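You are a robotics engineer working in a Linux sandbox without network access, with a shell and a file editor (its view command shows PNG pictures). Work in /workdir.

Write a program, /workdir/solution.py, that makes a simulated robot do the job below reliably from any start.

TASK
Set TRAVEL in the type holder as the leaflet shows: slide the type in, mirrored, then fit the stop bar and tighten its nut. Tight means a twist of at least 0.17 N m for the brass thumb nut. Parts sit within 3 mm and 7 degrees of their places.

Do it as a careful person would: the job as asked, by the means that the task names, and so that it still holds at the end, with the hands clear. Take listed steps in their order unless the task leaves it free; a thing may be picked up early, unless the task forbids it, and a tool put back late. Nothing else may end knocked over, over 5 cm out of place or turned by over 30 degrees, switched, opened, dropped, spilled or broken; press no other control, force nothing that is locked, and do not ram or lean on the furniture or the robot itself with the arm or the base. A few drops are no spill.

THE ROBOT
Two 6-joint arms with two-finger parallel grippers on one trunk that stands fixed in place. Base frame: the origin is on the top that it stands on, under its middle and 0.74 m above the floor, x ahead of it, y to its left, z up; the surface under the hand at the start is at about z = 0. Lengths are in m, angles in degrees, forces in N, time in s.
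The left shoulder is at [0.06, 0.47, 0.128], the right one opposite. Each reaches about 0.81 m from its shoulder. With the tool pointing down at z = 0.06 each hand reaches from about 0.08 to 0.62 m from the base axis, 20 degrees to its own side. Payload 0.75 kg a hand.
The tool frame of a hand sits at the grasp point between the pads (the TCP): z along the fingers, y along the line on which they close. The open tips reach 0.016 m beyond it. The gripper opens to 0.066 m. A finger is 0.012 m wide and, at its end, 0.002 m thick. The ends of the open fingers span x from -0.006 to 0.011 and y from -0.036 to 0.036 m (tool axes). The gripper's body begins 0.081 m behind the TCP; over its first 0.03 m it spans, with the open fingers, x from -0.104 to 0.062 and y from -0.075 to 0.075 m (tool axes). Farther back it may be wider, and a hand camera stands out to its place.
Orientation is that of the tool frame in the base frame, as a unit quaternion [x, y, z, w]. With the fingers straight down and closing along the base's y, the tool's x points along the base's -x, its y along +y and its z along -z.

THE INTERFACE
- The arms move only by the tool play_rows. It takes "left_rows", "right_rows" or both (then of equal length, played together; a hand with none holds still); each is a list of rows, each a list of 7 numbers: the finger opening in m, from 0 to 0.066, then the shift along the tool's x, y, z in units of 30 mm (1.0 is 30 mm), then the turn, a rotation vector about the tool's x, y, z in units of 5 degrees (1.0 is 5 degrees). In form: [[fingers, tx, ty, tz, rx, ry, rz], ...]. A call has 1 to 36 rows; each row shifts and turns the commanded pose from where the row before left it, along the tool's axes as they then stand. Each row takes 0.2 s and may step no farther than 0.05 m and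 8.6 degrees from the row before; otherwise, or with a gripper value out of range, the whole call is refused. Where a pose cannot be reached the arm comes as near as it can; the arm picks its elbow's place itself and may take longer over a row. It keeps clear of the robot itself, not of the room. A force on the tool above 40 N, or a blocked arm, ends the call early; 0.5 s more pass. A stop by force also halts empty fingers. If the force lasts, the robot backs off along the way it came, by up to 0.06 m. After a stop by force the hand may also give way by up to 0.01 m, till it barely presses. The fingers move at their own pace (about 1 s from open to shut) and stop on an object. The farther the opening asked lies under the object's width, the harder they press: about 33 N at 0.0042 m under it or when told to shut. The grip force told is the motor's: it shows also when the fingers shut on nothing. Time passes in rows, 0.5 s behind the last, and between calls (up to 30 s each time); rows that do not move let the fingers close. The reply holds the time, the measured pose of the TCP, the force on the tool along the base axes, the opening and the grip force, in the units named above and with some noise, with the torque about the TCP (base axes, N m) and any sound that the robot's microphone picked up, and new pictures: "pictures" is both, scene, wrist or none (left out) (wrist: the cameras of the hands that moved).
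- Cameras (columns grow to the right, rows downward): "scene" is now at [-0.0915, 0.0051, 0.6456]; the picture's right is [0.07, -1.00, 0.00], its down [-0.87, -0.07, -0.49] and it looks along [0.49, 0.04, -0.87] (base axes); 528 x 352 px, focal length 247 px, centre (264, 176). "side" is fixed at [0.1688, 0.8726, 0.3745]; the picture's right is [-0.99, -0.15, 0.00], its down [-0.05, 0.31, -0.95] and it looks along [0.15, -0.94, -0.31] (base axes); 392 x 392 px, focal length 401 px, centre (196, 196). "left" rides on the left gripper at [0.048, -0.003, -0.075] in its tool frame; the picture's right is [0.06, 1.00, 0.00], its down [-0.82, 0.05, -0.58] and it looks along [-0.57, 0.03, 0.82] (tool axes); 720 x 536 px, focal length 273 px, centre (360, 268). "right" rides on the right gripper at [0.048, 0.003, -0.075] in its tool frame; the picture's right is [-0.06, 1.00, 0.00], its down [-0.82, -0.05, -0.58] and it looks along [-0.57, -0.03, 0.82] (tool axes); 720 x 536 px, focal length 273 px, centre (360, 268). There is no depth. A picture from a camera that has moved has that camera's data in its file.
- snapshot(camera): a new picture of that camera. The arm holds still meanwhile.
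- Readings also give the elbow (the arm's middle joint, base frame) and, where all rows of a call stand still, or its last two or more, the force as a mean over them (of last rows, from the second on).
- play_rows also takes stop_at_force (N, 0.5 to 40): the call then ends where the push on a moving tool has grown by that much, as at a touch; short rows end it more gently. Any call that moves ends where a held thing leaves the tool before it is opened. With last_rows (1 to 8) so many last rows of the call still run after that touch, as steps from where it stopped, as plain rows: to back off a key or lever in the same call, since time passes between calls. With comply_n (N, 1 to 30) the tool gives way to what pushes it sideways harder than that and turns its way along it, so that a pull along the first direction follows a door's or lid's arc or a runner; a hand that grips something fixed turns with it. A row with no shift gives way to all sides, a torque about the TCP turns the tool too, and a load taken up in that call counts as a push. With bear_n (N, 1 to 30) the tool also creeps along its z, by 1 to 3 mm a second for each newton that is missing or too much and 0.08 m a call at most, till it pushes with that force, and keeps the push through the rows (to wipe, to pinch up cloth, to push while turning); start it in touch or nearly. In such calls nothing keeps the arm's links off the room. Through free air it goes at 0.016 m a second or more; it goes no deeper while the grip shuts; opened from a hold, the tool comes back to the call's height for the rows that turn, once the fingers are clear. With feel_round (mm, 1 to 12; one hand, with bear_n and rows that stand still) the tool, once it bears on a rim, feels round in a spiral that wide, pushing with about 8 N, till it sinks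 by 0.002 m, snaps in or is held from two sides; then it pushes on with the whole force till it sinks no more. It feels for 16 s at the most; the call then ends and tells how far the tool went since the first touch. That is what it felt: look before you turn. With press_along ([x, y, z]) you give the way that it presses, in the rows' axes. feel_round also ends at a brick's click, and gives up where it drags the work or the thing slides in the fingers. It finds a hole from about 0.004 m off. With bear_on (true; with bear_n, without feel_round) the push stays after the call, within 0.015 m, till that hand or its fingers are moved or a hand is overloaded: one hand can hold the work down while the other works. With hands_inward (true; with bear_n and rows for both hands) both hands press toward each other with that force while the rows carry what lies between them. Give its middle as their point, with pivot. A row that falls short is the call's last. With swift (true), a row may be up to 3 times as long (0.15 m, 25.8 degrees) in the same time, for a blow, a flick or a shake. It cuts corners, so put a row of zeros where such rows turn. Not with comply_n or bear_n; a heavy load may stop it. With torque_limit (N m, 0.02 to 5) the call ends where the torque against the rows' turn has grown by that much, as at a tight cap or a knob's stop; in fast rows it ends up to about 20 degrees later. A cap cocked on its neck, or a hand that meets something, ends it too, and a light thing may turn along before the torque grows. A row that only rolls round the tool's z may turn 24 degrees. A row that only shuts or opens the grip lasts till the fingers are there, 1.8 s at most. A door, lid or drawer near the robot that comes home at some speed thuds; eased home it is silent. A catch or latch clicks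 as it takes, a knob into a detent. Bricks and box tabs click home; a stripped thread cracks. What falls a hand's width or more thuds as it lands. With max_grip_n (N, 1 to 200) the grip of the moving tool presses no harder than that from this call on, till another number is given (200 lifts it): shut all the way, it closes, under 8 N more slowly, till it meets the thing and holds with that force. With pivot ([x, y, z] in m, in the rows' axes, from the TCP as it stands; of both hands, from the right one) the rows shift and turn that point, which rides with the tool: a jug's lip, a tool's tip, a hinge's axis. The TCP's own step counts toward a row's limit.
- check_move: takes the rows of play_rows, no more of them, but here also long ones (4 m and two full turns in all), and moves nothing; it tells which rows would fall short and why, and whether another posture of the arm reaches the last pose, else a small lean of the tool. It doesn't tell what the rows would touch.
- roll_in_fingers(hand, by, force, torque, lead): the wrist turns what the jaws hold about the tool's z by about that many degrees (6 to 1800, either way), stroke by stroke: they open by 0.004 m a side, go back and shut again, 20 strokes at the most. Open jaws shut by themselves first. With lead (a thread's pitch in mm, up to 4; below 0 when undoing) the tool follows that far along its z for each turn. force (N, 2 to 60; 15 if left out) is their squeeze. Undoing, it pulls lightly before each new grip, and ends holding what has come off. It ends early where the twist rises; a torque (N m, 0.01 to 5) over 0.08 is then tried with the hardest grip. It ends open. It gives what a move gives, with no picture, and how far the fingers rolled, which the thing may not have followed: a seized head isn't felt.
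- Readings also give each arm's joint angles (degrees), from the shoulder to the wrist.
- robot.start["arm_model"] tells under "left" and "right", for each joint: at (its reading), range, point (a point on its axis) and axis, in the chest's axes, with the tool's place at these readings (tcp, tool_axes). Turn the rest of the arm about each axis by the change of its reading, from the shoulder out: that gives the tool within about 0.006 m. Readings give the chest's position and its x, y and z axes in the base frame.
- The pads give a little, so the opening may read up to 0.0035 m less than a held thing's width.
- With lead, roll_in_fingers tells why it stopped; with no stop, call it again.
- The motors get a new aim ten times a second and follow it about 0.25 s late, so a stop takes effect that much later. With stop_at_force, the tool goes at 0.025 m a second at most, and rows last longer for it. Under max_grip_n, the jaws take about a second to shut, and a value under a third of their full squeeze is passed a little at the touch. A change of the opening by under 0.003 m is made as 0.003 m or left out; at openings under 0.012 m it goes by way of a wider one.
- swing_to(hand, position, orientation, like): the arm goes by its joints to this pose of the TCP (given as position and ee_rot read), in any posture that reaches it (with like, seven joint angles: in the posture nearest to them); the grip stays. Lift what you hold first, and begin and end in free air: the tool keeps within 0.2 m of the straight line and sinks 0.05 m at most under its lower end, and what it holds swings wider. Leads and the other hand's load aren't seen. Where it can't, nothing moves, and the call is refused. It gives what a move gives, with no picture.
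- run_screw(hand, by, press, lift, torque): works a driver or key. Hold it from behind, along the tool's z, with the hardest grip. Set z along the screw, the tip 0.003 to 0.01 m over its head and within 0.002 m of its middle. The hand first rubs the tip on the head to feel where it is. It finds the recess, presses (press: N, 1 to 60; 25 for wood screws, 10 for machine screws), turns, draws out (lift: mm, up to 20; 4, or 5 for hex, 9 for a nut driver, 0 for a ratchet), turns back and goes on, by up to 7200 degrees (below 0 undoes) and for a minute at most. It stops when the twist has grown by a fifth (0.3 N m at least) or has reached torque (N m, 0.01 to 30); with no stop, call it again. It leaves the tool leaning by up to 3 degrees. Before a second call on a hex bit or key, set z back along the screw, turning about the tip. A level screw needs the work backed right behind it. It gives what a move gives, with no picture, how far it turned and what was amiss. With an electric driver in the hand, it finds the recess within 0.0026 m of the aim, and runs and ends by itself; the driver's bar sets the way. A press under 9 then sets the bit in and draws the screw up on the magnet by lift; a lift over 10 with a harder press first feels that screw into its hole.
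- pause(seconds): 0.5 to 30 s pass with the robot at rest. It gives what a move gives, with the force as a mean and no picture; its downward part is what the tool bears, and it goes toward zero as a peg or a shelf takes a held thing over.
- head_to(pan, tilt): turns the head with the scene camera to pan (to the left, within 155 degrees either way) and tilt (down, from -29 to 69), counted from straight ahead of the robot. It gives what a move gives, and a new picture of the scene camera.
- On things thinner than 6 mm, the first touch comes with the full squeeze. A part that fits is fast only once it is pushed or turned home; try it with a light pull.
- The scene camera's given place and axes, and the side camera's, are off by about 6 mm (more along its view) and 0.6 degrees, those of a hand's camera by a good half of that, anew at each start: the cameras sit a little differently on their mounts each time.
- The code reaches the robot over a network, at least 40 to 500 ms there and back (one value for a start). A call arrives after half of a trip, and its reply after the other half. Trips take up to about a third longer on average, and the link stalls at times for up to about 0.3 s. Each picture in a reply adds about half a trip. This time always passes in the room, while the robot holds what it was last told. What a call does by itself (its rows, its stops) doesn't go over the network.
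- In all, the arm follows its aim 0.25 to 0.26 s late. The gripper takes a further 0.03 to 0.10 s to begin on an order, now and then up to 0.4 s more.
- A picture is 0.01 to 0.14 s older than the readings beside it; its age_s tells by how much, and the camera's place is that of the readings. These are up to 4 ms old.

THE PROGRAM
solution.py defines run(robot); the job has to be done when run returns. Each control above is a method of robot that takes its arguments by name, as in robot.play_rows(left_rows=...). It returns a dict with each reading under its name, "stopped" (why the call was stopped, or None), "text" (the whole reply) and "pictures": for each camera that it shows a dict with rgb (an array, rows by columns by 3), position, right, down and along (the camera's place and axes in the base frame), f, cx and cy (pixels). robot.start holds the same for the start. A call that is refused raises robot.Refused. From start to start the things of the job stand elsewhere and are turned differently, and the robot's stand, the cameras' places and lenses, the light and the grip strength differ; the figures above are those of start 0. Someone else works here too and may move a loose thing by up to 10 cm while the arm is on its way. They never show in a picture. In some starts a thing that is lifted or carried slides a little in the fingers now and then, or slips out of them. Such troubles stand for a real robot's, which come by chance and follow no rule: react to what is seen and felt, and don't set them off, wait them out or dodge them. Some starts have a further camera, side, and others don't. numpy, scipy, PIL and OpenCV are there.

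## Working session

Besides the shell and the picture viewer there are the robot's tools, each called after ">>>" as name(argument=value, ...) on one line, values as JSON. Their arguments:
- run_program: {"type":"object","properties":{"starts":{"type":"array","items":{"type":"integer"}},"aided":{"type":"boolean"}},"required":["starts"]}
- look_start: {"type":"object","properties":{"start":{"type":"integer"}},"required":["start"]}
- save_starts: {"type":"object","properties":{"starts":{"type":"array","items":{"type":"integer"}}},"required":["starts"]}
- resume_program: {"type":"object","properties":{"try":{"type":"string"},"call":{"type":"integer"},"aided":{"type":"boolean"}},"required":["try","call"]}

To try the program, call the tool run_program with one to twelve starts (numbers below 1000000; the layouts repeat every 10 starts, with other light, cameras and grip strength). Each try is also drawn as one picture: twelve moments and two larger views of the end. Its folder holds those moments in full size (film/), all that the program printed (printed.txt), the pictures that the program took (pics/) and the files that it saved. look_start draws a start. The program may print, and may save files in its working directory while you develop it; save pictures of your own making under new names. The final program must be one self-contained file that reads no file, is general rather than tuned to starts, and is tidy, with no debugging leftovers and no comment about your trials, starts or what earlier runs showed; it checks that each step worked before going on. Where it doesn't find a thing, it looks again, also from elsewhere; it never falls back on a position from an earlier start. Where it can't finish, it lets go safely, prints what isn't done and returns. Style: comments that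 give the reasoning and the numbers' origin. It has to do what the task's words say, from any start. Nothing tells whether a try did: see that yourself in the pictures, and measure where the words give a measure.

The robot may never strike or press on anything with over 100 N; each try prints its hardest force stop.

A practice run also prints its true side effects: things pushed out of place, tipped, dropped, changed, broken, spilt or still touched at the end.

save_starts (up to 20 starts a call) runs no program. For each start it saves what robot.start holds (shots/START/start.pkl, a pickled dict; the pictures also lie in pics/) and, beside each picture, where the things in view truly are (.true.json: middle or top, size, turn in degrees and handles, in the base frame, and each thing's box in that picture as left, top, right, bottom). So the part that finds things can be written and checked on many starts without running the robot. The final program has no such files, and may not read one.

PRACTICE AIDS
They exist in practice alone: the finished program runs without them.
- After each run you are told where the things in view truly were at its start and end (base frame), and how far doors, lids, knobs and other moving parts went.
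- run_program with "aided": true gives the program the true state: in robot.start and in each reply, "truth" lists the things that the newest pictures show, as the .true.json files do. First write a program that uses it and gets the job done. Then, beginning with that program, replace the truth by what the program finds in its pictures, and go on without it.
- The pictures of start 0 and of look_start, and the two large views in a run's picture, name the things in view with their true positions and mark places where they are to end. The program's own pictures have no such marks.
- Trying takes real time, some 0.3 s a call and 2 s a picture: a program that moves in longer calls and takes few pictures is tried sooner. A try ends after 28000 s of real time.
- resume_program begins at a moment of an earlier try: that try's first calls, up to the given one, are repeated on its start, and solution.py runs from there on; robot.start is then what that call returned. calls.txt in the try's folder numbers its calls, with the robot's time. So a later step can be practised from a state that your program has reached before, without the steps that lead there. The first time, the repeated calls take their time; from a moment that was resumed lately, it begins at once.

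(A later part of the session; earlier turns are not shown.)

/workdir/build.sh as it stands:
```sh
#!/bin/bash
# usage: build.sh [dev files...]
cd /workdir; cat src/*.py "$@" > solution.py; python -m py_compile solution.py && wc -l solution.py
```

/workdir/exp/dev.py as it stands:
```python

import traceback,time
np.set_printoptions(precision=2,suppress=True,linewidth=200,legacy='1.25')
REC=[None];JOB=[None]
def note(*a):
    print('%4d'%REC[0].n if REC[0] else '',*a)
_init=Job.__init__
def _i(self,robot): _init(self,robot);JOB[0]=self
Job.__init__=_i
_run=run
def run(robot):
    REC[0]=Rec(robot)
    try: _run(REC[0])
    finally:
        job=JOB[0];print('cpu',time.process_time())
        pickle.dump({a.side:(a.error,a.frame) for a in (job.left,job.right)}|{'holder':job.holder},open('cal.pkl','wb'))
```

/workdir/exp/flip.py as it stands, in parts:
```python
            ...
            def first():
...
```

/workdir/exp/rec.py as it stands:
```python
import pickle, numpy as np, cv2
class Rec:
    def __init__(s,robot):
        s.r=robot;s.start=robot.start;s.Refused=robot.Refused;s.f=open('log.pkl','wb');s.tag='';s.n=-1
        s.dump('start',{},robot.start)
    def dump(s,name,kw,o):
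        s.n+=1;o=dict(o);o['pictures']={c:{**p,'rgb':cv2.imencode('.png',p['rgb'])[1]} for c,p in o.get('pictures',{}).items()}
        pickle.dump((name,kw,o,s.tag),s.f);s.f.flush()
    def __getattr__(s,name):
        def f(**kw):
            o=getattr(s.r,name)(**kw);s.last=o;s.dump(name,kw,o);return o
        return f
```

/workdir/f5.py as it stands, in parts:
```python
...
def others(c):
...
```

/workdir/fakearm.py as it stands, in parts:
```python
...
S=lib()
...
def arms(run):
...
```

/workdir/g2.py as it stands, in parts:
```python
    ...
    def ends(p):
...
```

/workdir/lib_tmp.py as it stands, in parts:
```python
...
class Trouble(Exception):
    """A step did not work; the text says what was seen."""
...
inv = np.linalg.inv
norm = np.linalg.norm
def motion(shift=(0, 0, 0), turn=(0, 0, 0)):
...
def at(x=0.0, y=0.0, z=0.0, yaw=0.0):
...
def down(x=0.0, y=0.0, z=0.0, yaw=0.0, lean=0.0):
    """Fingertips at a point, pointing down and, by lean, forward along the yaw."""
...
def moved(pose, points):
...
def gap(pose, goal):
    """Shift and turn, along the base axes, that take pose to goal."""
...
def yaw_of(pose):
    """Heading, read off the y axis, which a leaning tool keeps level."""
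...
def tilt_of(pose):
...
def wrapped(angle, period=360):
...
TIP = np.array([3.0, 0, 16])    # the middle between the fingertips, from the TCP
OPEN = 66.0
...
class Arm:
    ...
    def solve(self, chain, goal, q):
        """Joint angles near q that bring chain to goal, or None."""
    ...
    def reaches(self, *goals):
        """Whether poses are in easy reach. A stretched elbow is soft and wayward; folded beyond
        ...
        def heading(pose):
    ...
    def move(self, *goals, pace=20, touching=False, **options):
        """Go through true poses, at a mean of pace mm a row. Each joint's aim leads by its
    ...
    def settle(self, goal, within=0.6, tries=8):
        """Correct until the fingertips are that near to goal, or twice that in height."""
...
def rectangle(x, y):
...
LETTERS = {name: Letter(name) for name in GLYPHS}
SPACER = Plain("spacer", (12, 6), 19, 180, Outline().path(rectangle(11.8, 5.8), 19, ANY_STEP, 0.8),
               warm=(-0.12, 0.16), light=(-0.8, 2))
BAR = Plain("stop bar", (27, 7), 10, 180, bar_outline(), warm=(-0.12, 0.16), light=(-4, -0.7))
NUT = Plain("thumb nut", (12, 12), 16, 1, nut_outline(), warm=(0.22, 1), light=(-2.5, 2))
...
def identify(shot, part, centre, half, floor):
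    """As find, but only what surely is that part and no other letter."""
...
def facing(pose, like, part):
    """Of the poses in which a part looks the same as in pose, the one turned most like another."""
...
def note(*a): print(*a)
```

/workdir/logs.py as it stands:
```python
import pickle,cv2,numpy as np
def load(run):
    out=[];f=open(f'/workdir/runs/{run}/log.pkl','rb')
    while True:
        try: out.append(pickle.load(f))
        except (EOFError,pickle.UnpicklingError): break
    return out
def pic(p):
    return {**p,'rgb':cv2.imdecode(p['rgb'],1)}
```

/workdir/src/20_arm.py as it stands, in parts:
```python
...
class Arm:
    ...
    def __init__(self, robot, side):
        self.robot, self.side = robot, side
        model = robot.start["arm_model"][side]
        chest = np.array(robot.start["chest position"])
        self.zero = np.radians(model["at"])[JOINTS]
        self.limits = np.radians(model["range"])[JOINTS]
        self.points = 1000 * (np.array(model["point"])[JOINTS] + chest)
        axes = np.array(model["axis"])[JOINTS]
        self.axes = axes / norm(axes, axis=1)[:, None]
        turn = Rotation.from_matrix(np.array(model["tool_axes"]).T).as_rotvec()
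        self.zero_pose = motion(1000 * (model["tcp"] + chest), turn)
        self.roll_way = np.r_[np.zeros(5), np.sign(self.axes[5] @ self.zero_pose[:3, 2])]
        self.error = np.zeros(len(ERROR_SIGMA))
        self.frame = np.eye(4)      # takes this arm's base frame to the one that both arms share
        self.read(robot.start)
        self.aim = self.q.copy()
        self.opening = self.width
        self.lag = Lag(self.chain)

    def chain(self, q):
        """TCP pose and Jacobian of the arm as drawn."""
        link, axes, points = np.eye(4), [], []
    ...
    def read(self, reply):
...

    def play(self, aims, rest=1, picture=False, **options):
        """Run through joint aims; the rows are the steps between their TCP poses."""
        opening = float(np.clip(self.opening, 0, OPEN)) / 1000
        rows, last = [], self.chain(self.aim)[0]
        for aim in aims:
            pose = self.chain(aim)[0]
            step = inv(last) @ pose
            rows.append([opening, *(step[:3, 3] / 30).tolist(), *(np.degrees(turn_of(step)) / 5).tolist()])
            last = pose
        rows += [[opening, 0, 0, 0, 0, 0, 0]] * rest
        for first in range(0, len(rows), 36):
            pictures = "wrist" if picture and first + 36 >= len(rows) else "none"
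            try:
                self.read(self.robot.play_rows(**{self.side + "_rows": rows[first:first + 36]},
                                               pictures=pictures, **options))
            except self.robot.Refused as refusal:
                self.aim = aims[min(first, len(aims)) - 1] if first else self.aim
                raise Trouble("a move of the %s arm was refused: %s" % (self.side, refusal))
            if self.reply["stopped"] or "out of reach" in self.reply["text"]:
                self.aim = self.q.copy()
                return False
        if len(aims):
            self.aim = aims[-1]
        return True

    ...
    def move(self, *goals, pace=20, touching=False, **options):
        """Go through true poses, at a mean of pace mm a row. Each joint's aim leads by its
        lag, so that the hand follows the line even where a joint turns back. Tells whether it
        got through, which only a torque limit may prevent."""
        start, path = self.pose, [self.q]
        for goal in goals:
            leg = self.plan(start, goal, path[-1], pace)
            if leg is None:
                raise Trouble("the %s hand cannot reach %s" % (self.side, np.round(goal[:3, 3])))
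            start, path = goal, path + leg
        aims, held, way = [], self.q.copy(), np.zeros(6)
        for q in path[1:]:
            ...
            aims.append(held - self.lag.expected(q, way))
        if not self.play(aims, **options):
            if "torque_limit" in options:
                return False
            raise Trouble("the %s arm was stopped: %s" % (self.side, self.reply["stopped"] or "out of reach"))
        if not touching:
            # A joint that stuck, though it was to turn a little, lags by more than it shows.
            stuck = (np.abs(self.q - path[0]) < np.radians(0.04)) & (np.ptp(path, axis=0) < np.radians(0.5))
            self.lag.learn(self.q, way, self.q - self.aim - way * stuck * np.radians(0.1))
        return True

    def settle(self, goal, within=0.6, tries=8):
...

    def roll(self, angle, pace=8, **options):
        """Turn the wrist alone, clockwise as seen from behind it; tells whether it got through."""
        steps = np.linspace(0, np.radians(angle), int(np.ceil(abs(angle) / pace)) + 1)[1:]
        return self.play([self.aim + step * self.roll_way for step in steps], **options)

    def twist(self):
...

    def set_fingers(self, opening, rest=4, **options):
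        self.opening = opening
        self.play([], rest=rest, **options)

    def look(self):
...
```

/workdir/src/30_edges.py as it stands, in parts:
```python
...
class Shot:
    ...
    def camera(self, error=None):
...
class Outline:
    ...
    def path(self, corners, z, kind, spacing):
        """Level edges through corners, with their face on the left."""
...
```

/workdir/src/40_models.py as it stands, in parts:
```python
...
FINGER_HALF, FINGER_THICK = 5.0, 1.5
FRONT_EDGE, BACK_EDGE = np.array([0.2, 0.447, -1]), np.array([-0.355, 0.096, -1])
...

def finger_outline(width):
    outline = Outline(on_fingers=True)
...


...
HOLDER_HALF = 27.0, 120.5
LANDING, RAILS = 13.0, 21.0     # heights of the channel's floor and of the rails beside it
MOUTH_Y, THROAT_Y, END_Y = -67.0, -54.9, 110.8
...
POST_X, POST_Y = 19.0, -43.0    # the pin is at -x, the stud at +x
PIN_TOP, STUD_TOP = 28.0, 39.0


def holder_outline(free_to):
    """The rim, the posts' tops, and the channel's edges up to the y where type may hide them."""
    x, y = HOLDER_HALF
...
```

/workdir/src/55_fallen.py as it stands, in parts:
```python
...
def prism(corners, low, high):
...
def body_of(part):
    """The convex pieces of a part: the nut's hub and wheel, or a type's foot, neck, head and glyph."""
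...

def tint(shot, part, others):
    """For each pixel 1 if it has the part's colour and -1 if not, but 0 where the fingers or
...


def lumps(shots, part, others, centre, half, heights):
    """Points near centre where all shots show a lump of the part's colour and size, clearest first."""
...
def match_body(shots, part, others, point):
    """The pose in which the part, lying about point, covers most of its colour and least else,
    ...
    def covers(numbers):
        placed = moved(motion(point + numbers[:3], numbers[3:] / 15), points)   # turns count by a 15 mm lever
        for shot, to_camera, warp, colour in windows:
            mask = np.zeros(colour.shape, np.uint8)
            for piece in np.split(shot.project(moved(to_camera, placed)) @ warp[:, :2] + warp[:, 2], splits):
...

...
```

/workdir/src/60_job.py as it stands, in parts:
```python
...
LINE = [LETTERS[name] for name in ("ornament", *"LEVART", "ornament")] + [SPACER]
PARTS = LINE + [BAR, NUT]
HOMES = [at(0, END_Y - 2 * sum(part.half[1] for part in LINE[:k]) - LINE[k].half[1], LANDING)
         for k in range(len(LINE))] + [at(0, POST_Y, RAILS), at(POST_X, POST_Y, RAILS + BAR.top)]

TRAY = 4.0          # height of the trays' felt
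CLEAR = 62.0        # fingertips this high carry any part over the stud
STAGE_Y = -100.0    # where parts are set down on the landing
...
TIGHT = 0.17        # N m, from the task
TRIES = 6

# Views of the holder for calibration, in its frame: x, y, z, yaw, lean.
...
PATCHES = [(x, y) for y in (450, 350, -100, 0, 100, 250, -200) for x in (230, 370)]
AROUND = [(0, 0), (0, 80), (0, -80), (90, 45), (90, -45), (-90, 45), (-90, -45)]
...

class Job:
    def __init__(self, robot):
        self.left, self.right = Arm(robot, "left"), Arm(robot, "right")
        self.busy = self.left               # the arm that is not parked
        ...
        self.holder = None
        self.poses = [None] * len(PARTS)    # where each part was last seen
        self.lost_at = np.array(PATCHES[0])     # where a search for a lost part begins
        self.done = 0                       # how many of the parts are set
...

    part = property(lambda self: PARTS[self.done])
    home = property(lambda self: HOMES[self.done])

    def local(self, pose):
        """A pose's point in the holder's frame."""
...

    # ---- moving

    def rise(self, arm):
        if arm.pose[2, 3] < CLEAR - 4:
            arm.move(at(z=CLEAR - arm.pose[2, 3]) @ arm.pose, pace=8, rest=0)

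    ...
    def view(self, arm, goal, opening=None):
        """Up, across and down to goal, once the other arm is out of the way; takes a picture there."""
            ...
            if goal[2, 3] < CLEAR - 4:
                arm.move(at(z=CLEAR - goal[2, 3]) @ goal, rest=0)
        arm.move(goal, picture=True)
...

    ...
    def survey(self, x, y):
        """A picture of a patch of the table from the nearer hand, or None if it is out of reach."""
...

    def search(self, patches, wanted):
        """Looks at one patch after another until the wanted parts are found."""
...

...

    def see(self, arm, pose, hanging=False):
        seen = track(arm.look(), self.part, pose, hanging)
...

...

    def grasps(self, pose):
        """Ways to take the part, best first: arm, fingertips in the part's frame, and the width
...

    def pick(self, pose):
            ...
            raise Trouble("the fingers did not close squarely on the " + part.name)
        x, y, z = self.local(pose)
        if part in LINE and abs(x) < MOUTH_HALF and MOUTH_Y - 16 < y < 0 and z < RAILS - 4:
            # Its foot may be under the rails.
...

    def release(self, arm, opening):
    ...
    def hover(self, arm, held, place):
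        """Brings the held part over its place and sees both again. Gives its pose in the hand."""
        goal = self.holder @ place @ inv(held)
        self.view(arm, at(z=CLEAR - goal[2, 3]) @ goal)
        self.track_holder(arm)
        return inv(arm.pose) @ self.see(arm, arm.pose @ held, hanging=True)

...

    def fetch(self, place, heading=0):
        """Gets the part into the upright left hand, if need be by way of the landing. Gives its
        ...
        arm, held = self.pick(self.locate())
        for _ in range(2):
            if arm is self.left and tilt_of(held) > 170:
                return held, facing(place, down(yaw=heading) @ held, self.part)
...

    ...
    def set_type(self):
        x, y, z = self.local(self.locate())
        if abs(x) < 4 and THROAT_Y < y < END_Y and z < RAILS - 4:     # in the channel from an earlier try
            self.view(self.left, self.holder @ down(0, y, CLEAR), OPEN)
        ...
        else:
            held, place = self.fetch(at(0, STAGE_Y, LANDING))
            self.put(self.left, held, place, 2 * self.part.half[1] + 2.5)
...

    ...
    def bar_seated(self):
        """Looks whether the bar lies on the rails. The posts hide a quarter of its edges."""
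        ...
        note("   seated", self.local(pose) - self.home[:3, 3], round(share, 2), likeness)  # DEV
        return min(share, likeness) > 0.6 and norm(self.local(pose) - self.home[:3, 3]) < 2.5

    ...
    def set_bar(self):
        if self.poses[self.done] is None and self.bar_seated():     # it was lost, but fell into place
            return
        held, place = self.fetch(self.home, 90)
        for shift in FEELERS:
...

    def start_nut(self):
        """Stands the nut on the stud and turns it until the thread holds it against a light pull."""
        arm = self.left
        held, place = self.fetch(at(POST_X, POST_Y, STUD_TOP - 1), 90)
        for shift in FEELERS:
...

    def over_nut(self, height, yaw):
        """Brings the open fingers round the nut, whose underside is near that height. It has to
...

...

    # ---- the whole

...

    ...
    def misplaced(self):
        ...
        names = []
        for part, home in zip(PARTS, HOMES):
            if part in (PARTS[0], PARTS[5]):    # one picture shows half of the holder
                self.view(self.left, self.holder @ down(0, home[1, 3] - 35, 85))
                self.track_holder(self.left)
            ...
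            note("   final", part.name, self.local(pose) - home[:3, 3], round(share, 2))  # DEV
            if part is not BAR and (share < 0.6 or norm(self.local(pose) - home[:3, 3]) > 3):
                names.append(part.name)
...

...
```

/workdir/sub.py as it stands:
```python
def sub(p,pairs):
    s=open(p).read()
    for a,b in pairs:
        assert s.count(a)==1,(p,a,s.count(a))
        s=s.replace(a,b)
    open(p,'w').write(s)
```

View /workdir/start0/pics/000_scene.png

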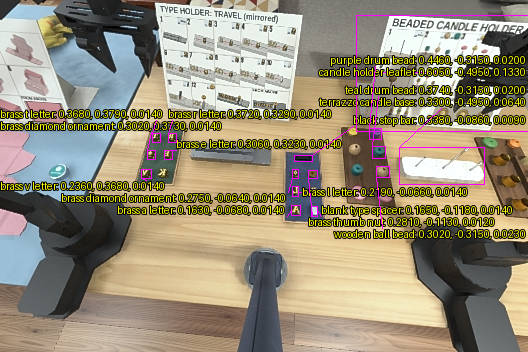

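```bash
cd /workdir && ls shots/0 shots/0/pics; python - <<'E'
import json,glob
import numpy as np
for s in range(10):
    f=glob.glob(f'shots/{s}/pics/*scene.true.json') or glob.glob(f'shots/{s}/*scene.true.json')
    T=json.load(open(f[0]))
    if isinstance(T,dict): T=T.get('things',T)
    if s==0: print(T[0])
    print(s,[(t['name'][:14],[int(1000*v) for v in (t.get('centre') or t.get('top'))[:2]],int(t.get('yaw',0))) for t in T if not t['name'].startswith(('brass','blank','black stop'))])
    if s==0: print([(t['name'],t.get('size')) for t in T])
E
cat runs/022_start34/printed.txt | grep -n -E "stroke|tighten|nut" | head -50
```

```text
shots/0:
pics
start.pkl

shots/0/pics:
000_left.json
000_left.png
000_left.true.json
000_right.json
000_right.png
000_right.true.json
000_scene.json
000_scene.png
000_scene.true.json
000_side.json
000_side.png
000_side.true.json
{'name': 'brass diamond ornament', 'centre': [0.302, 0.373, 0.014], 'size': [0.014, 0.024, 0.021], 'yaw': -85.0, 'tilt': 0, 'foot_top_z': [0.004, 0.025], 'box': [147, 150, 155, 159]}
0 [('terrazzo candl', [330, -495], -90), ('candle holder ', [605, -495], -90), ('teal drum bead', [374, -315], -90), ('purple drum be', [446, -315], -90), ('wooden ball be', [302, -315], -90)]
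[('brass diamond ornament', [0.014, 0.024, 0.021]), ('brass l letter', [0.015, 0.024, 0.021]), ('brass e letter', [0.016, 0.024, 0.021]), ('brass v letter', [0.019, 0.024, 0.021]), ('brass a letter', [0.02, 0.024, 0.021]), ('brass r letter', [0.018, 0.024, 0.021]), ('brass t letter', [0.017, 0.024, 0.021]), ('brass diamond ornament', [0.014, 0.024, 0.021]), ('blank type spacer', [0.012, 0.024, 0.019]), ('black stop bar', [0.014, 0.054, 0.01]), ('brass thumb nut', [0.025, 0.024, 0.015]), ('terrazzo candle base', [0.23, 0.066, 0.128]), ('candle holder leaflet', [0.42, 0.193, 0.265]), ('teal drum bead', [0.03, 0.029, 0.024]), ('purple drum bead', [0.03, 0.029, 0.024]), ('wooden ball bead', [0.034, 0.032, 0.03])]
1 [('terrazzo candl', [330, -445], -90), ('candle holder ', [605, -445], -90), ('green saucer b', [446, -625], -90), ('teal drum bead', [374, -265], -90), ('beeswax candle', [374, -697], -90)]
2 [('terrazzo candl', [330, -445], -90), ('candle holder ', [605, -445], -90), ('green saucer b', [446, -625], -90), ('teal drum bead', [374, -265], -90), ('beeswax candle', [374, -697], -90)]
3 [('terrazzo candl', [330, -445], -90), ('candle holder ', [605, -445], -90), ('green saucer b', [446, -625], -90), ('teal drum bead', [374, -265], -90), ('beeswax candle', [374, -697], -90)]
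4 [('blue type tray', [331, -104], -88), ('steel type hol', [330, 132], -90), ('wooden ball be', [374, -243], -90)]
5 [('blue type tray', [248, -86], -87), ('steel type hol', [330, 132], -90), ('teal drum bead', [302, -243], -90), ('green type tra', [315, 364], -108)]
6 [('terrazzo candl', [330, -445], -90), ('candle holder ', [605, -445], -90), ('green saucer b', [446, -625], -90), ('teal drum bead', [374, -265], -90), ('beeswax candle', [374, -697], -90)]
7 [('terrazzo candl', [330, -495], -90), ('candle holder ', [605, -495], -90), ('teal drum bead', [374, -315], -90), ('purple drum be', [446, -315], -90), ('wooden ball be', [302, -315], -90)]
8 [('blue type tray', [258, -47], -86), ('green type tra', [307, 435], -84), ('teal drum bead', [302, -193], -90)]
9 [('blue type tray', [321, -55], -83), ('teal drum bead', [302, -193], -90), ('steel type hol', [330, 182], -90), ('pink saucer be', [230, -193], -90)]
13:  27 found thumb nut [ 377.83 -120.48    7.8 ] 0 1.0
161: 389 == thumb nut
162: 391    look right thumb nut [-0.31 -0.97 -3.28] 0.0 1.0
163: 392       track thumb nut [-0.33  0.13 -0.83] [-0.03 -0.02  0.  ] 1.0
166: 396       track thumb nut [-0.27 -0.02 -0.33] [-0.49 -1.03 -0.01] 0.99
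168: 406    look left thumb nut [ 1.59  1.04 -1.31] -0.1 0.95
169: 407       track thumb nut [-0.28  0.28  0.27] [-0.    0.02 -0.  ] 0.96
173: 419       track thumb nut [-0.26  0.76  1.11] [ 0.29 -0.29  0.  ] 0.94
174: 420       track thumb nut [-0.52 -0.08  0.44] [-0.45  1.05  0.01] 0.93
175: 422    nut down [-0.15  0.52  1.19] [1.1, -1.1, 4.7]
176: 423    nut rolled -2.087821917514333 [0.3, -1.0, 0.4] None
177: 424    nut pull 0.37216796851852507 -1.7156539489958078 [-1.1, -0.5, -13.3]
178: 428       track thumb nut [-1.23  0.88 -0.49] [-0.05 -0.01 -0.  ] 0.94
179: 432    stroke 37.0 36.5 True -179 0.11 24.1 [ 19.22 -42.    44.25] None
180: 435       track thumb nut [ 0.14 -0.04 -0.06] [-0.08 -0.01 -0.  ] 0.94
181: 441    stroke 36.2 36.2 True -179 0.08 23.2 [ 19.71 -42.1   42.9 ] None
182: 444       track thumb nut [-0.23  0.56 -0.31] [-0.05  0.   -0.  ] 0.95
183: 452    stroke 35.5 35.2 True -179 0.07 24.1 [ 18.72 -42.77  41.32] None
184: 455       track thumb nut [ 0.25 -0.35 -0.27] [-0.05 -0.01  0.  ] 0.94
186: 466    stroke 34.7 34.4 True -178 0.08 23.0 [ 21.14 -42.37  44.04] None
187: 469       track thumb nut [ 0.06 -0.34  0.06] [-0.08 -0.01 -0.  ] 0.95
188: 475    stroke 33.9 34.0 True -179 0.07 24.1 [ 18.79 -41.99  41.68] None
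189: 478       track thumb nut [-0.4   0.11 -0.21] [-0.08  0.   -0.  ] 0.96
191: 489    stroke 33.2 33.0 True -179 0.08 23.2 [ 19.36 -42.13  40.37] None
192: 492       track thumb nut [ 0.22  0.28 -0.5 ] [-0.07 -0.01  0.  ] 0.99
193: 498    stroke 32.4 31.9 True -179 0.07 24.1 [ 19.1  -42.53  38.95] None
194: 501       track thumb nut [-0.2  -0.37  0.12] [-0.08 -0.02  0.  ] 0.96
196: 511    stroke 31.7 31.8 False -32 -0.04 0.0 [ 14.94 -39.95  41.2 ] stopped in row 29 (left hand): the held thing left the tool; the commanded pose is now the measured one
197: 513       track thumb nut [0. 0. 0.] [0. 0. 0.] 0
198:Trying again, as the thumb nut is not where it should be.
199: 513    TROUBLE the thumb nut is not where it should be left [352.23  90.99  40.9 ] 38.1 time: 1221.7
210: 518 found thumb nut [369.9   90.04  34.03] 0 0.98
211: 520       track thumb nut [ 0.21 -1.05 -2.63] [-0.09  0.02 -0.  ] 0.98
213: 529    stroke 34.0 31.4 False 73 -0.13 23.0 [ 17.65 -44.91  41.98] stopped in row 13 (left hand): the torque grew by the amount asked; the commanded pose is now the measured one
214: 531       track thumb nut [-0.91  0.33  0.28] [-0.06  0.09 -0.  ] 0.96
215: 548    tighten [0.02 0.04 0.07 0.08 0.06] [ 0.    0.    0.12  0.07  0.04 -0.01  0.15  0.3   0.34  0.38] 0.344 23.0 None
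229: 553    final thumb nut [-0.32 -0.29 -0.53] 0.98
230:TRAVEL is set, the stop bar is on and its nut is tight.
```

```bash
cd /workdir && rm -rf src_bak2 && cp -r src src_bak2 && python - <<'E'
from sub import sub
sub('src/20_arm.py',[
('''        lag, so that the hand follows the line even where a joint turns back. Tells whether it
        got through, which only a torque limit may prevent."""''','''        lag, so that the hand follows the line even where a joint turns back."""'''),
('''        if not self.play(aims, **options):
            if "torque_limit" in options:
                return False
            raise Trouble("the %s arm was stopped: %s" % (self.side, self.reply["stopped"] or "out of reach"))
''','''        self.play(aims, **options)
'''),
('''way * stuck * np.radians(0.1))
        return True
''','''way * stuck * np.radians(0.1))
'''),
('''    def play(self, aims, rest=1, picture=False, **options):''','''    def play(self, aims, rest=1, picture=False):'''),
('''                self.read(self.robot.play_rows(**{self.side + "_rows": rows[first:first + 36]},
                                               pictures=pictures, **options))''','''                self.read(self.robot.play_rows(**{self.side + "_rows": rows[first:first + 36]}, pictures=pictures))'''),
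('''                self.aim = self.q.copy()
                return False
        if len(aims):
            self.aim = aims[-1]
        return True
''','''                self.aim = self.q.copy()
                raise Trouble("the %s arm was stopped: %s" % (self.side, self.reply["stopped"] or "out of reach"))
        if len(aims):
            self.aim = aims[-1]
'''),
('''    def roll(self, angle, pace=8, **options):
        """Turn the wrist alone, clockwise as seen from behind it; tells whether it got through."""
        steps = np.linspace(0, np.radians(angle), int(np.ceil(abs(angle) / pace)) + 1)[1:]
        return self.play([self.aim + step * self.roll_way for step in steps], **options)
''','''    def roll(self, angle):
        """Turn the wrist alone, clockwise as seen from behind it, by 8 degrees a row."""
        steps = np.linspace(0, np.radians(angle), int(np.ceil(abs(angle) / 8)) + 1)[1:]
        self.play([self.aim + step * self.roll_way for step in steps])
'''),
('''    def set_fingers(self, opening, rest=4, **options):
        self.opening = opening
        self.play([], rest=rest, **options)
''','''    def set_fingers(self, opening):
        self.opening = opening
        self.play([], rest=5)       # they take up to a second
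'''),
])
E
grep -h -o "stopped[^;]*;" -r runs/02*/printed.txt | sed 's/row [0-9]*/row N/' | sort | uniq -c; python - <<'E'
import glob,os,collections,re
from logs import load
C=collections.Counter()
for d in sorted(glob.glob('runs/02[2345]*')):
    for n,kw,o,t in load(os.path.basename(d))[1:]:
        rows=kw.get('left_rows') or kw.get('right_rows')
        still=rows is not None and not any(any(r[1:]) for r in rows)
        if o.get('stopped'): C[(still,re.sub(r'\d+','N',o['stopped'])[:90])]+=1
        for l in o['text'].split('\n'):
            if 'sound' in l or 'heard' in l: C[re.sub(r'[\d.]+','N',l)[:80]]+=1
for k,v in C.items(): print(v,k)
E
```

```text
      1 stopped in row N (left hand): the force on the tool passed its limit at 40 N (the readings are from after the stop);
      6 stopped in row N (left hand): the held thing left the tool;
     15 stopped in row N (left hand): the torque grew by the amount asked;
     17 stopped: stopped in row N (left hand): the held thing left the tool;
11 (False, 'stopped in row N (left hand): the held thing left the tool; the commanded pose is now the ')
10 (False, 'stopped in row N (left hand): the torque grew by the amount asked; the commanded pose is n')
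```

```bash
cd /workdir && python - <<'E'
from sub import sub
sub('src/40_models.py',[
('''PIN_TOP, STUD_TOP = 28.0, 39.0
''','''PIN_TOP, STUD_TOP = 28.0, 39.0
# The holder as blocks, each with its place, half of its length and breadth, and its height.
HOLDER_BLOCKS = [(at(), HOLDER_HALF, LANDING), (at(y=26.75), (27, 93.75), RAILS),
                 (at(-POST_X, POST_Y), (3, 3), PIN_TOP), (at(POST_X, POST_Y), (3, 3), STUD_TOP)]
'''),
('''def finger_outline(width):''','''def finger_points(width):
    """Points on the outer faces of the fingers' lowest 25 mm."""
    return [(across * 5 + height * edge[0], side * (width / 2 + FINGER_THICK + height * FRONT_EDGE[1]), -height)
            for side in (-1, 1) for height in range(0, 26, 5)
            for across, edge in ((1, FRONT_EDGE), (0, np.zeros(3)), (-1, BACK_EDGE))]


def finger_outline(width):'''),
])
sub('src/55_fallen.py',[
('''def tint(shot, part, others):''','''def middle_of(part, pose):
    return moved(pose, (0, 0, part.top / 2))


def crossing(eyes, points):
    """The point nearest to the rays from eyes through points."""
    across = [np.eye(3) - np.outer(ray, ray) / (ray @ ray) for ray in np.subtract(points, eyes)]
    return np.linalg.solve(sum(across), sum(part @ eye for part, eye in zip(across, eyes)))


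def match_standing(shots, part, point):
    """The part's pose if it stands about point, or None. One shot tells its height poorly; two tell it well."""
    sights = [(shot.camera()[:3, 3], pose) for shot in shots
              for _, pose in identify(shot, part, point[:2], 12, point[2] - part.top / 2)[:1]]
    if len(sights) < 2:
        return None
    x, y, z = crossing([eye for eye, _ in sights], [moved(pose, (0, 0, part.top)) for _, pose in sights])
    note("      standing", len(sights), np.array([x, y, z - part.top]))  # DEV
    return at(x, y, z - part.top, yaw_of(sights[0][1]))


def tint(shot, part, others):'''),
('''        placed = moved(motion(point + numbers[:3], numbers[3:] / 15), points)   # turns count by a 15 mm lever
''','''        placed = moved(motion(point + numbers[:3], numbers[3:] / 15), points)   # turns count by a 15 mm lever
        placed[:, 2] -= min(0, placed[:, 2].min() + 2)      # nothing lies under the table's top
'''),
])
s=open('src/60_job.py').read()
a=s.index('    def search(self, patches, wanted):');b=s.index('    def see(self, arm, pose, hanging=False):')
s=s[:a]+'''    def others(self):
        """The parts, other than the one in work, whose places are known, with their poses."""
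        poses = [self.holder @ home for home in HOMES[:self.done]] + [None] + self.poses[self.done + 1:]
        return [(part, pose) for part, pose in zip(THINGS, poses) if pose is not None]

    def covers(self):
        """What may hide the part in work or be taken for it, as points and their poses."""
        covers = [(np.vstack(body_of(part)), pose) for part, pose in self.others()]
        if self.part is SPACER:     # it has the holder's colour
            covers += [(prism(rectangle(*half), 0, top), self.holder @ place) for place, half, top in HOLDER_BLOCKS]
        return covers

    def search(self, patches, wanted):
        """Looks at one patch after another until the wanted parts are found standing, and notes
        any others that it comes by. Gives the patches with their pictures."""
        shots = []
        for patch in patches:
            shot = self.survey(*patch) if any(self.poses[k] is None for k in wanted) else None
            if shot is None:
                continue
            shots.append((patch, shot))
            # The part in work comes last, so that it is not its twin that is taken for it.
            for k in [k for k in range(len(THINGS) - 1, self.done - 1, -1) if self.poses[k] is None]:
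                floors = (TRAY, self.home[2, 3]) if k == self.done and self.by_holder(at(*patch), 80) else (TRAY,)
                for score, pose in (hit for z in floors for hit in identify(shot, THINGS[k], patch, (95, 75), z)):
                    if all(norm(gap(pose, other)[:2]) > 10 for _, other in self.others()):
                        note("found", THINGS[k].name, pose[:3, 3], round(yaw_of(pose)), round(score, 2))  # DEV
                        self.poses[k] = pose
                        break
        return shots

    def inspect(self, point):
        """Looks at a point from four sides. Gives the pose of the part if it is there, any way up, or None."""
        arm, part, shots = self.nearer(point), self.part, []
        for yaw in (90, 0, -90, -170):
            for lean in (0, 20, -20, -30):
                pose = at(*point[:2], CLEAR + 8, yaw) @ down(x=-50, lean=lean)
                if arm.reaches(pose):
                    shots.append(self.view(arm, pose, OPEN))
                    break
        self.poses[self.done] = None
        if len(shots) < 2:
            return None
        found = lumps(shots, part, self.covers(), point[:2], 24, np.arange(4, 47, 2.0))
        point = found[0] if found else point
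        pose = self.poses[self.done] = match_standing(shots, part, point)
        if pose is not None or not found:
            return pose
        if any(match_standing(shots[:2], letter, point) is not None for letter in LETTERS.values()):
            return None     # another letter, which is to be left alone
        pose, overlap = match_body(shots, part, self.covers(), point)
        note("   inspect", len(shots), middle_of(part, pose), round(tilt_of(pose)), round(overlap, 2))  # DEV
        return pose if overlap > 0.7 else None

    def locate(self):
        """The pose of the part in work, any way up. If it is lost, the search begins below the hand."""
        self.search([self.lost_at + step for step in AROUND], [self.done])
        points = []
        if not self.stands:
            self.poses[self.done:] = [None] * (len(THINGS) - self.done)     # it may have struck others
            for patch, shot in self.search(PATCHES, range(self.done, len(PARTS))):
                points += lumps([shot], self.part, self.covers(), patch, (95, 75), [12.0])
        if self.stands:
            pose = self.poses[self.done]
            if self.grasp(pose) and not self.by_holder(pose, 10):
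                return pose
            points = [middle_of(self.part, pose)]
        # Farther out stand the leaflet and the neighbours' things.
        points = [point for point in points if np.all(np.abs(self.local(at(*point))[:2] + (45, 0)) < (160, 335))]
        while points:
            point = min(points, key=lambda point: norm(point[:2] - self.lost_at))
            points = [other for other in points if norm(other - point) > 20]
            pose = self.inspect(point)
            if pose is not None:
                return pose
        raise Trouble("the %s is nowhere to be seen" % self.part.name)

'''+s[b:]
a=s.index('    def grasps(self, pose):');b=s.index('        x, y, z = self.local(pose)\n        if part in LINE and abs(x)')
s=s[:a]+'''    def room(self, grip, opening):
        """How near the open fingers come to the holder or another part."""
        blocks = [(self.holder @ place, half, top) for place, half, top in HOLDER_BLOCKS]
        blocks += [(pose, part.half, part.top) for part, pose in self.others()]
        points = moved(grip, finger_points(opening))
        return min(norm(np.maximum(np.abs(moved(inv(pose), points)) - (*half, top), 0), axis=1).min()
                   for pose, half, top in blocks)

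    def grasp(self, pose):
        """The best way to take the standing part, or None: arm, fingertips in the part's frame, and
        the width there. The left hand takes a type by its sides, which leaves its foot free for the
        rails, and the bar by its ends. The right hand faces the other way, and leans to reach the holder."""
        part = self.part
        height = {BAR: 3.5, NUT: 8}.get(part, 12)
        for arm, lean in ((self.left, 0), (self.right, 20), (self.left, -15), (self.left, -30), (self.left, 20)):
            crosswise = (part is BAR) != (arm is self.right)
            width = 2 * part.half[0 if crosswise else 1]
            ahead = (90 if arm is self.right else -20) - yaw_of(pose)
            yaws = ahead + np.array([0, -45, 45]) if part is NUT else 90 * crosswise + np.array([0, 180])
            for yaw in sorted(yaws, key=lambda yaw: abs(wrapped(yaw - ahead))):
                grip = down(0, 0, height + abs(lean) / 20, yaw, lean)
                if part is NUT and not lean:
                    grip = grip @ motion((TIP[0], 0, 0))    # on the wrist's axis
                if arm.reaches(lifted(pose @ grip), pose @ grip) and self.room(pose @ grip, width + 12) > 1:
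                    return arm, grip, width
        return None

    def pick(self, pose):
        """Takes the standing part up. Gives the arm and the part's pose in its hand."""
        part = self.part
        for _ in range(3):
            grasp = self.grasp(pose)
            if grasp is None:
                raise Trouble("neither hand can take the %s where it stands" % part.name)
            arm, grip, width = grasp
            shot = self.view(arm, lifted(pose @ grip), min(OPEN, width + 18))
            found = identify(shot, part, pose[:2, 3], 50, pose[2, 3])
            if not found:
                raise Trouble("the %s is not where it was" % part.name)
            pose, before = facing(found[0][1], pose, part), pose
            note("   look", arm.side, part.name, gap(before, pose)[:3], round(yaw_of(pose) - yaw_of(before), 1), round(found[0][0], 2))  # DEV
            if norm(gap(before, pose)[:2]) < 8 and abs(wrapped(yaw_of(pose) - yaw_of(before))) < 8:
                break
        arm.opening = min(OPEN, width + 12)
        arm.move(at(z=part.top + 4 - grip[2, 3]) @ pose @ grip, pace=8, picture=True)
        pose = self.see(arm, pose)
        arm.move(pose @ grip, pace=4)
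        arm.settle(pose @ grip, 0.9)
        arm.set_fingers(0)
        note("   width", round(arm.width - width, 1), arm.reply[arm.side + "_grip_force"])  # DEV
        if not -3.5 < arm.width - width < 1:
            raise Trouble("the fingers did not close squarely on the " + part.name)
'''+s[b:]
a=s.index('    def fetch(self, place, heading=0):');b=s.index('        for _ in range(2):\n            if arm is self.left and tilt_of(held)')
s=s[:a]+'''    def ways_out(self, pose, spot, turn):
        """Ways to carry the part to spot however it lies, as the hand's poses at both ends, best
        first. The fingers should have room and close square to its faces, and it should get turned by turn."""
        middle, corners = middle_of(self.part, pose), moved(pose, np.vstack(body_of(self.part)))
        ways = []
        for lean in (0, 20, -20, -30):
            for yaw in range(0, 360, 10):
                grip = down(*middle[:2], max(6, middle[2] - 3.5), yaw, lean)    # over the trays' rims
                width = 2 * np.abs(moved(inv(grip), corners)[:, 1]).max()
                sideways = np.abs(grip[:3, 1] @ pose[:3, :3])
                square = max(norm(sideways[:2]), sideways[2]) if self.part is NUT else sideways.max()
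                room = self.room(grip, min(OPEN, width + 8))
                rating = min(room, 3) - np.degrees(np.arccos(min(square, 1))) / 15 - abs(lean) / 50
                if room > 0 and width < OPEN - 6:
                    ways += [(rating - 0.5 * bool(more), grip, down(*spot, 0, yaw + turn + more, lean))
                             for more in (0, 90, -90, 180)]
        return [way[1:] for way in sorted(ways, key=lambda way: -way[0])]

    def rearrange(self, pose):
        """One step toward getting a fallen or hemmed-in part to stand on a free spot of the table. It
        is laid there with its top toward TIP_HEADING, and then tipped up. Gives its pose as seen after."""
        part, middle, tilt = self.part, middle_of(self.part, pose), tilt_of(pose)
        arm, corners = self.nearer(middle), np.vstack(body_of(part))
        spot = max((moved(self.holder, spot)[:2] for spot in SPOTS),
                   key=lambda spot: min([55] + [norm(spot - other[:2, 3]) for _, other in self.others()]))
        if 30 < tilt < 150:
            turn = wrapped(TIP_HEADING - np.degrees(np.arctan2(pose[1, 2], pose[0, 2])))
        else:
            turn = wrapped(TIP_HEADING - yaw_of(pose), 1 if part is NUT else 90)
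        if tilt > 30 and norm(middle[:2] - spot) < 25 and abs(turn) < 20:
            # The hand can lean from -33 to 45 degrees there; the part drops the rest of the way by itself.
            ways = [(down(*middle[:2], max(6.5, middle[2]), TIP_HEADING - turn, -33),
                     down(*spot, 0, TIP_HEADING - 180, min(tilt - 33, 45)))]
        else:
            ways = self.ways_out(pose, spot, turn)
        for grip, end in ways:
            if arm.reaches(grip, lifted(grip), end, lifted(end)):
                break
        else:
            raise Trouble("no hand can get at the " + part.name)
        note("   rearrange", arm.side, len(ways), round(tilt), round(turn), grip[:3, 3], round(yaw_of(grip)), round(180 - tilt_of(grip)), round(yaw_of(end)), round(180 - tilt_of(end)))  # DEV
        self.view(arm, lifted(grip), min(OPEN, 2 * np.abs(moved(inv(grip) @ pose, corners)[:, 1]).max() + 9))
        over = at(z=moved(pose, corners)[:, 2].max() + 3 - grip[2, 3]) @ grip
        arm.move(over, pace=8)
        arm.settle(over, 0.9)
        arm.move(grip, pace=3, touching=True)
        arm.set_fingers(0)
        note("   gripped", round(arm.width, 1), gap(arm.pose, grip)[:3])  # DEV
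        if arm.width < 7:
            raise Trouble("the fingers missed the " + part.name)
        self.source = arm.pose
        end = at(z=max(4, 1 - moved(end @ inv(arm.pose) @ pose, corners)[:, 2].min())) @ end
        self.view(arm, at(z=5) @ end)
        arm.move(end, pace=2, touching=True)
        self.release(arm, min(OPEN, arm.width + 14))
        pose = self.inspect(np.r_[spot, 10])
        if pose is None:
            raise Trouble("the %s is not where it was put" % part.name)
        return pose

    def fetch(self, pose, place, heading=0):
        """Gets the part into the upright left hand, if need be by way of the landing. Gives its
        pose in the hand and, of the places that look the same, that with the hand nearest to heading."""
        for _ in range(7):      # from upside down it takes four steps
            if not (self.stands and self.grasp(pose)):
                pose = self.rearrange(pose)
        arm, held = self.pick(pose)
'''+s[b:]
a=s.index('    def over_nut(self, height, yaw):');b=s.index('    # ---- the whole')
s=s[:a]+'''    def over_nut(self, height):
        """Brings the open fingers round the nut, whose underside is near that height. It has to
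        be in the middle of the pads, or they walk off it when they slip. Gives the height as seen."""
        arm, nut = self.left, at(POST_X, POST_Y, height)
        grip = nut @ down(0, 0, 7.5, 90)
        arm.move(self.holder @ grip, pace=6, picture=True)
        seen = self.local(self.see(arm, self.holder @ nut))
        self.holder = self.holder @ at(*(seen - nut[:3, 3])[:2])    # the holder creeps under the strokes
        arm.settle(self.holder @ grip, 0.7)
        return seen[2]

    def stroke(self, height, step):
        """Turns the nut by 255 degrees, in steps after which the twist is read. Once that rises, the
        steps are short, and they end when the nut is well past tight or the pads have slipped a little.
        Gives the turn, and the most that three readings in a row showed beyond the wrist's friction."""
        arm = self.left

        def twist_at(turn):
            arm.move(self.holder @ down(POST_X, POST_Y, height + 7.5 - turn / 360, 75 - turn), touching=True, rest=0)
            return arm.twist()

        idle = np.mean([twist_at(turn) for turn in (-12, -8, -4, 0)][1:])
        arm.set_fingers(0)
        turn, end, best, twists = 0, 255, 0, [0, 0]
        while turn < end and best < 1.6 * TIGHT:
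            turn = min(end, turn + (3 if max(twists[-4:]) > TIGHT / 2 else step))
            twists.append(twist_at(turn) - idle)
            best = max(best, np.mean(twists[-3:]))
            if best > TIGHT:
                end = min(end, turn + 45)
        note("   stroke", round(height, 1), turn, round(idle, 2), round(best, 2), arm.width, self.local(arm.pose), np.int32(100 * np.array(twists[2:])))  # DEV
        arm.set_fingers(38)
        return turn, best

    def set_nut(self):
        pose, seat = self.locate(), self.home[2, 3]
        if self.stands and norm((self.local(pose) - self.home[:3, 3])[:2]) < 3:     # on from an earlier try
            height = np.clip(pose[2, 3], seat, STUD_TOP - 2)
            self.view(self.left, self.holder @ down(POST_X, POST_Y, CLEAR), 38)
        else:
            self.start_nut(pose)
            height = STUD_TOP - 2
        # The nut has some 6 mm to go at 1 mm a turn. Its height is known to about 2 mm.
        for _ in range(20):
            seen = self.over_nut(height)
            note("   seen", round(seen, 1))  # DEV
            turn, twist = self.stroke(height, 85 if min(seen, height) > seat + 2.5 else 9)
            height = max(seat, height - turn / 360)
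            if twist > 1.15 * TIGHT and seen < seat + 3:
                return
        raise Trouble("the thumb nut does not come tight")

'''+s[b:]
open('src/60_job.py','w').write(s)
sub('src/60_job.py',[
('''PARTS = LINE + [BAR, NUT]
''','''PARTS = LINE + [BAR, NUT]
THINGS = PARTS + [LETTERS["K"], LETTERS["P"]]       # these two stay in their tray
'''),
('TRIES = 6\n','TRIES = 8\n'),
('''

class Job:''','''# Bare spots of the table, in the holder's frame, where a fallen part is stood up, and the heading
# along which the left hand can lean farthest there.
SPOTS, TIP_HEADING = [(-85, -75, 0), (-85, -15, 0), (-85, 45, 0)], 150


def lifted(pose):
    return at(z=CLEAR - pose[2, 3]) @ pose


class Job:'''),
('''        self.poses = [None] * len(PARTS)    # where each part was last seen
''','''        self.poses = [None] * len(THINGS)   # where each part was last seen standing
'''),
('''    home = property(lambda self: HOMES[self.done])
''','''    home = property(lambda self: HOMES[self.done])
    stands = property(lambda self: self.poses[self.done] is not None)
'''),
('''    # ---- moving
''','''    def by_holder(self, pose, margin):
        return np.all(np.abs(self.local(pose)[:2]) < np.add(HOLDER_HALF, margin))

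    def nearer(self, point):
        return self.left if point[1] > 10 else self.right

    # ---- moving
'''),
('arm.move(at(z=CLEAR - arm.pose[2, 3]) @ arm.pose, pace=8, rest=0)','arm.move(lifted(arm.pose), pace=8, rest=0)'),
('arm.move(at(z=CLEAR - goal[2, 3]) @ goal, rest=0)','arm.move(lifted(goal), rest=0)'),
('''        goal = self.holder @ place @ inv(held)
        self.view(arm, at(z=CLEAR - goal[2, 3]) @ goal)
''','''        self.view(arm, lifted(self.holder @ place @ inv(held)))
'''),
('''        x, y, z = self.local(self.locate())
        if abs(x) < 4 and THROAT_Y < y < END_Y and z < RAILS - 4:     # in the channel from an earlier try''',
'''        pose = self.locate()
        x, y, z = self.local(pose)
        if self.stands and abs(x) < 4 and THROAT_Y < y < END_Y and z < RAILS - 4:   # in from an earlier try'''),
('self.fetch(at(0, STAGE_Y, LANDING))','self.fetch(pose, at(0, STAGE_Y, LANDING))'),
('self.fetch(self.home, 90)','self.fetch(self.locate(), self.home, 90)'),
('if self.poses[self.done] is None and self.bar_seated():','if not self.stands and self.bar_seated():'),
('def start_nut(self):','def start_nut(self, pose):'),
('self.fetch(at(POST_X, POST_Y, STUD_TOP - 1), 90)','self.fetch(pose, at(POST_X, POST_Y, STUD_TOP - 1), 90)'),
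('return min(share, likeness) > 0.6 and','return min(share, likeness) > 0.5 and'),
('''        for part, home in zip(PARTS, HOMES):
            if part in (PARTS[0], PARTS[5]):    # one picture shows half of the holder''','''        for k, (part, home) in enumerate(zip(PARTS, HOMES)):
            if k in (0, 4, 8):      # from above, the fingers leave room for a view of four parts'''),
('home[1, 3] - 35, 85','home[1, 3] - 22, 85'),
('norm(self.local(pose) - home[:3, 3]) > 3):','norm((self.local(pose) - home[:3, 3])[:2]) > 3):'),
])
E
cat > g3.py <<'E'
from fakearm import *
L,A,H=arms('025_start21');a=A['left']
for hy in (132,182):
  for hx,yaw in ((330,0),(335,7),(325,-7)):
    Hh=S.at(hx,hy,0,yaw)
    for sp in S.SPOTS:
        p=S.moved(Hh,sp)[:2]
        r=[a.reaches(*(f(g) for g in [S.down(*p,7,150+t,-33)] for f in (lambda g:g,S.lifted))) for t in (-20,0,20)]+[a.reaches(*(f(g) for g in [S.down(*p,0,-30,l)] for f in (lambda g:g,S.lifted))) for l in (0,45)]
        v=[next((l for l in (0,20,-20,-30) if a.reaches(S.at(*p,70,y)@S.down(x=-50,lean=l))),None) for y in (90,0,-90,-170)]
        print(hy,yaw,p,r,v)
for side,pts in (('left',[(x,y) for y in (11,100,250,400,500) for x in (130,200,300,380,445)]),('right',[(x,y) for y in (9,-50,-120,-200) for x in (130,200,300,380,445)])):
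    a=A[side]
    for p in pts: print(side,p,[next((l for l in (0,20,-20,-30) if a.reaches(S.at(*p,70,y)@S.down(x=-50,lean=l))),None) for y in (90,0,-90,-170)],[sum(a.reaches(S.down(*p,7,y,l),S.down(*p,62,y,l)) for y in range(0,360,30)) for l in (0,20,-20,-30)])
E
python g3.py
```

```text
132 0 [245.  57.] [True, True, True, True, True] [0, 0, 0, 0]
132 0 [245. 117.] [True, True, True, True, True] [0, 0, 0, 0]
132 0 [245. 177.] [True, True, True, True, True] [0, 0, 0, 0]
132 7 [259.77  47.2 ] [True, True, True, True, True] [0, 0, 0, 0]
132 7 [252.46 106.75] [True, True, True, True, True] [0, 0, 0, 0]
132 7 [245.15 166.31] [True, True, True, True, True] [0, 0, 0, 0]
132 -7 [231.49  67.92] [True, True, True, True, True] [0, 0, 0, 0]
132 -7 [238.81 127.47] [True, True, True, True, True] [0, 0, 0, 0]
132 -7 [246.12 187.02] [True, True, True, True, True] [0, 0, 0, 0]
182 0 [245. 107.] [True, True, True, True, True] [0, 0, 0, 0]
182 0 [245. 167.] [True, True, True, True, True] [0, 0, 0, 0]
182 0 [245. 227.] [False, True, True, True, False] [0, 0, 0, 0]
182 7 [259.77  97.2 ] [True, True, True, True, True] [0, 0, 0, 0]
182 7 [252.46 156.75] [True, True, True, True, True] [0, 0, 0, 0]
182 7 [245.15 216.31] [False, True, True, True, False] [0, 0, 0, 0]
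182 -7 [231.49 117.92] [True, True, True, True, True] [0, 0, 0, 0]
182 -7 [238.81 177.47] [True, True, True, True, True] [0, 0, 0, 0]
182 -7 [246.12 237.02] [False, False, True, True, False] [0, 0, 0, 0]
left (130, 11) [-20, 0, 0, 0] [11, 11, 12, 12]
left (200, 11) [0, 0, 0, 0] [12, 12, 12, 10]
left (300, 11) [0, 0, 0, 0] [11, 11, 9, 8]
left (380, 11) [-20, 0, 0, -20] [11, 7, 6, 6]
left (445, 11) [-20, 0, 0, -30] [0, 5, 5, 5]
left (130, 100) [-20, 0, 0, 0] [11, 11, 12, 12]
left (200, 100) [0, 0, 0, 0] [12, 11, 12, 12]
left (300, 100) [0, 0, 0, 0] [11, 11, 11, 11]
left (380, 100) [0, 0, 0, 0] [11, 11, 12, 10]
left (445, 100) [0, 0, 0, 0] [12, 8, 8, 8]
left (130, 250) [0, 0, 0, 0] [12, 6, 8, 8]
left (200, 250) [0, 0, 0, 0] [11, 10, 11, 9]
left (300, 250) [0, 0, 0, 0] [12, 11, 12, 12]
left (380, 250) [0, 0, 0, 0] [11, 11, 11, 12]
left (445, 250) [0, 0, 0, 0] [11, 11, 11, 11]
left (130, 400) [0, None, None, 20] [0, 0, 0, 2]
left (200, 400) [0, -20, 0, 0] [0, 4, 5, 5]
left (300, 400) [0, 0, 0, 0] [12, 9, 10, 8]
left (380, 400) [0, 0, 0, 0] [12, 11, 12, 12]
left (445, 400) [0, 0, 0, 0] [12, 11, 12, 12]
left (130, 500) [None, None, 20, None] [0, 0, 0, 0]
left (200, 500) [0, -20, 0, None] [0, 3, 4, 6]
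left (300, 500) [0, 0, 0, None] [11, 8, 9, 8]
left (380, 500) [0, 0, 0, -30] [11, 11, 11, 12]
left (445, 500) [0, 0, 0, -30] [11, 11, 11, 12]
right (130, 9) [0, 0, -20, 0] [12, 11, 12, 10]
right (200, 9) [0, 0, 0, 0] [12, 12, 12, 9]
right (300, 9) [0, 0, -20, -20] [11, 7, 6, 6]
right (380, 9) [0, 0, -20, -20] [0, 5, 4, 4]
right (445, 9) [20, 20, -30, -30] [0, 3, 3, 4]
right (130, -50) [0, 0, 0, 0] [12, 11, 12, 12]
right (200, -50) [0, 0, 0, 0] [11, 11, 12, 12]
right (300, -50) [0, 0, 0, 0] [11, 11, 11, 8]
right (380, -50) [0, 0, -20, -20] [11, 8, 8, 7]
right (445, -50) [0, 0, -20, -20] [0, 6, 6, 6]
right (130, -120) [0, 0, 0, 0] [12, 12, 12, 12]
right (200, -120) [0, 0, 0, 0] [11, 11, 11, 12]
right (300, -120) [0, 0, 0, 0] [11, 11, 12, 12]
right (380, -120) [0, 0, 0, 0] [12, 12, 12, 10]
right (445, -120) [0, 0, 0, -20] [12, 8, 8, 8]
right (130, -200) [0, 0, 0, 0] [12, 11, 12, 10]
right (200, -200) [0, 0, 0, 0] [11, 11, 11, 11]
right (300, -200) [0, 0, 0, 0] [12, 12, 12, 12]
right (380, -200) [0, 0, 0, 0] [11, 11, 12, 12]
right (445, -200) [0, 0, 0, 0] [11, 11, 11, 8]
```

```bash
cd /workdir && grep -n "SPOTS" src/60_job.py && python - <<'E'
from sub import sub
sub('src/60_job.py',[('[(-85, -75, 0), (-85, -15, 0), (-85, 45, 0)]','[(-85, -75, 0), (-85, -15, 0)]')])
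E
cat > exp/drops.py <<'E'

# practice only: lets go of each part once on its way, and leaves the rest to the job's own recovery
TRUE=['brass diamond ornament','brass l ','brass e ','brass v ','brass a ','brass r ','brass t ','brass diamond ornament','blank type','black stop','brass thumb']
DROPPED=set();RNG=[None]
_hover=Job.hover
def hover(job,arm,held,place):
    rng=RNG[0]
    if job.done in DROPPED: return _hover(job,arm,held,place)
    DROPPED.add(job.done);job.rise(arm)
    a=arm.pose;b=job.holder@down(0,STAGE_Y,CLEAR)
    f=rng.uniform(.1,1.);where=a[:2,3]*(1-f)+b[:2,3]*f+rng.normal(0,8,2)
    lean=rng.choice([0,0,20,35])
    d=(where-a[:2,3])/norm(where-a[:2,3])
    for l in (lean,20,0,-20):
        g=down(*(where-25*d),CLEAR,yaw_of(a),l)
        if arm.reaches(g,at(*(50*d))@g): break
    else: return _hover(job,arm,held,place)
    arm.move(g);arm.opening=min(OPEN,arm.width+10);job.source=None
    arm.move(at(*(50*d))@g,pace=18)
    raise Trouble('DROP at %s local %s'%(where,job.local(at(*where))))
Job.hover=hover
_inspect=Job.inspect
def inspect(job,point):
    REC[0].tag='inspect %d %d %d %d'%(job.done,*point)
    try: pose=_inspect(job,point)
    finally: REC[0].tag=''
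    T=[t for t in job.busy.reply.get('truth',[]) if t['name'].startswith(TRUE[job.done]) and 'centre' in t]
    if T:
        t=min(T,key=lambda t:norm(np.array(t['centre'][:2])*1000-point[:2]))
        note('   TRUTH',np.array(t['centre'])*1000,'tilt',t['tilt'],'| got',None if pose is None else (middle_of(job.part,pose),round(tilt_of(pose))),job.stands)
    return pose
Job.inspect=inspect
_run2=run
def run(robot):
    RNG[0]=np.random.default_rng(int(abs(robot.start['head pan, tilt'][0])*100+robot.start['left_position'][0]*1e4))
    try: _run2(robot)
    finally: print('.'*2500)
E
./build.sh exp/rec.py exp/dev.py exp/drops.py; python -m pyflakes solution.py 2>/dev/null | head
```

```text
35:SPOTS, TIP_HEADING = [(-85, -75, 0), (-85, -15, 0), (-85, 45, 0)], 150
363:        spot = max((moved(self.holder, spot)[:2] for spot in SPOTS),
1648 solution.py
```

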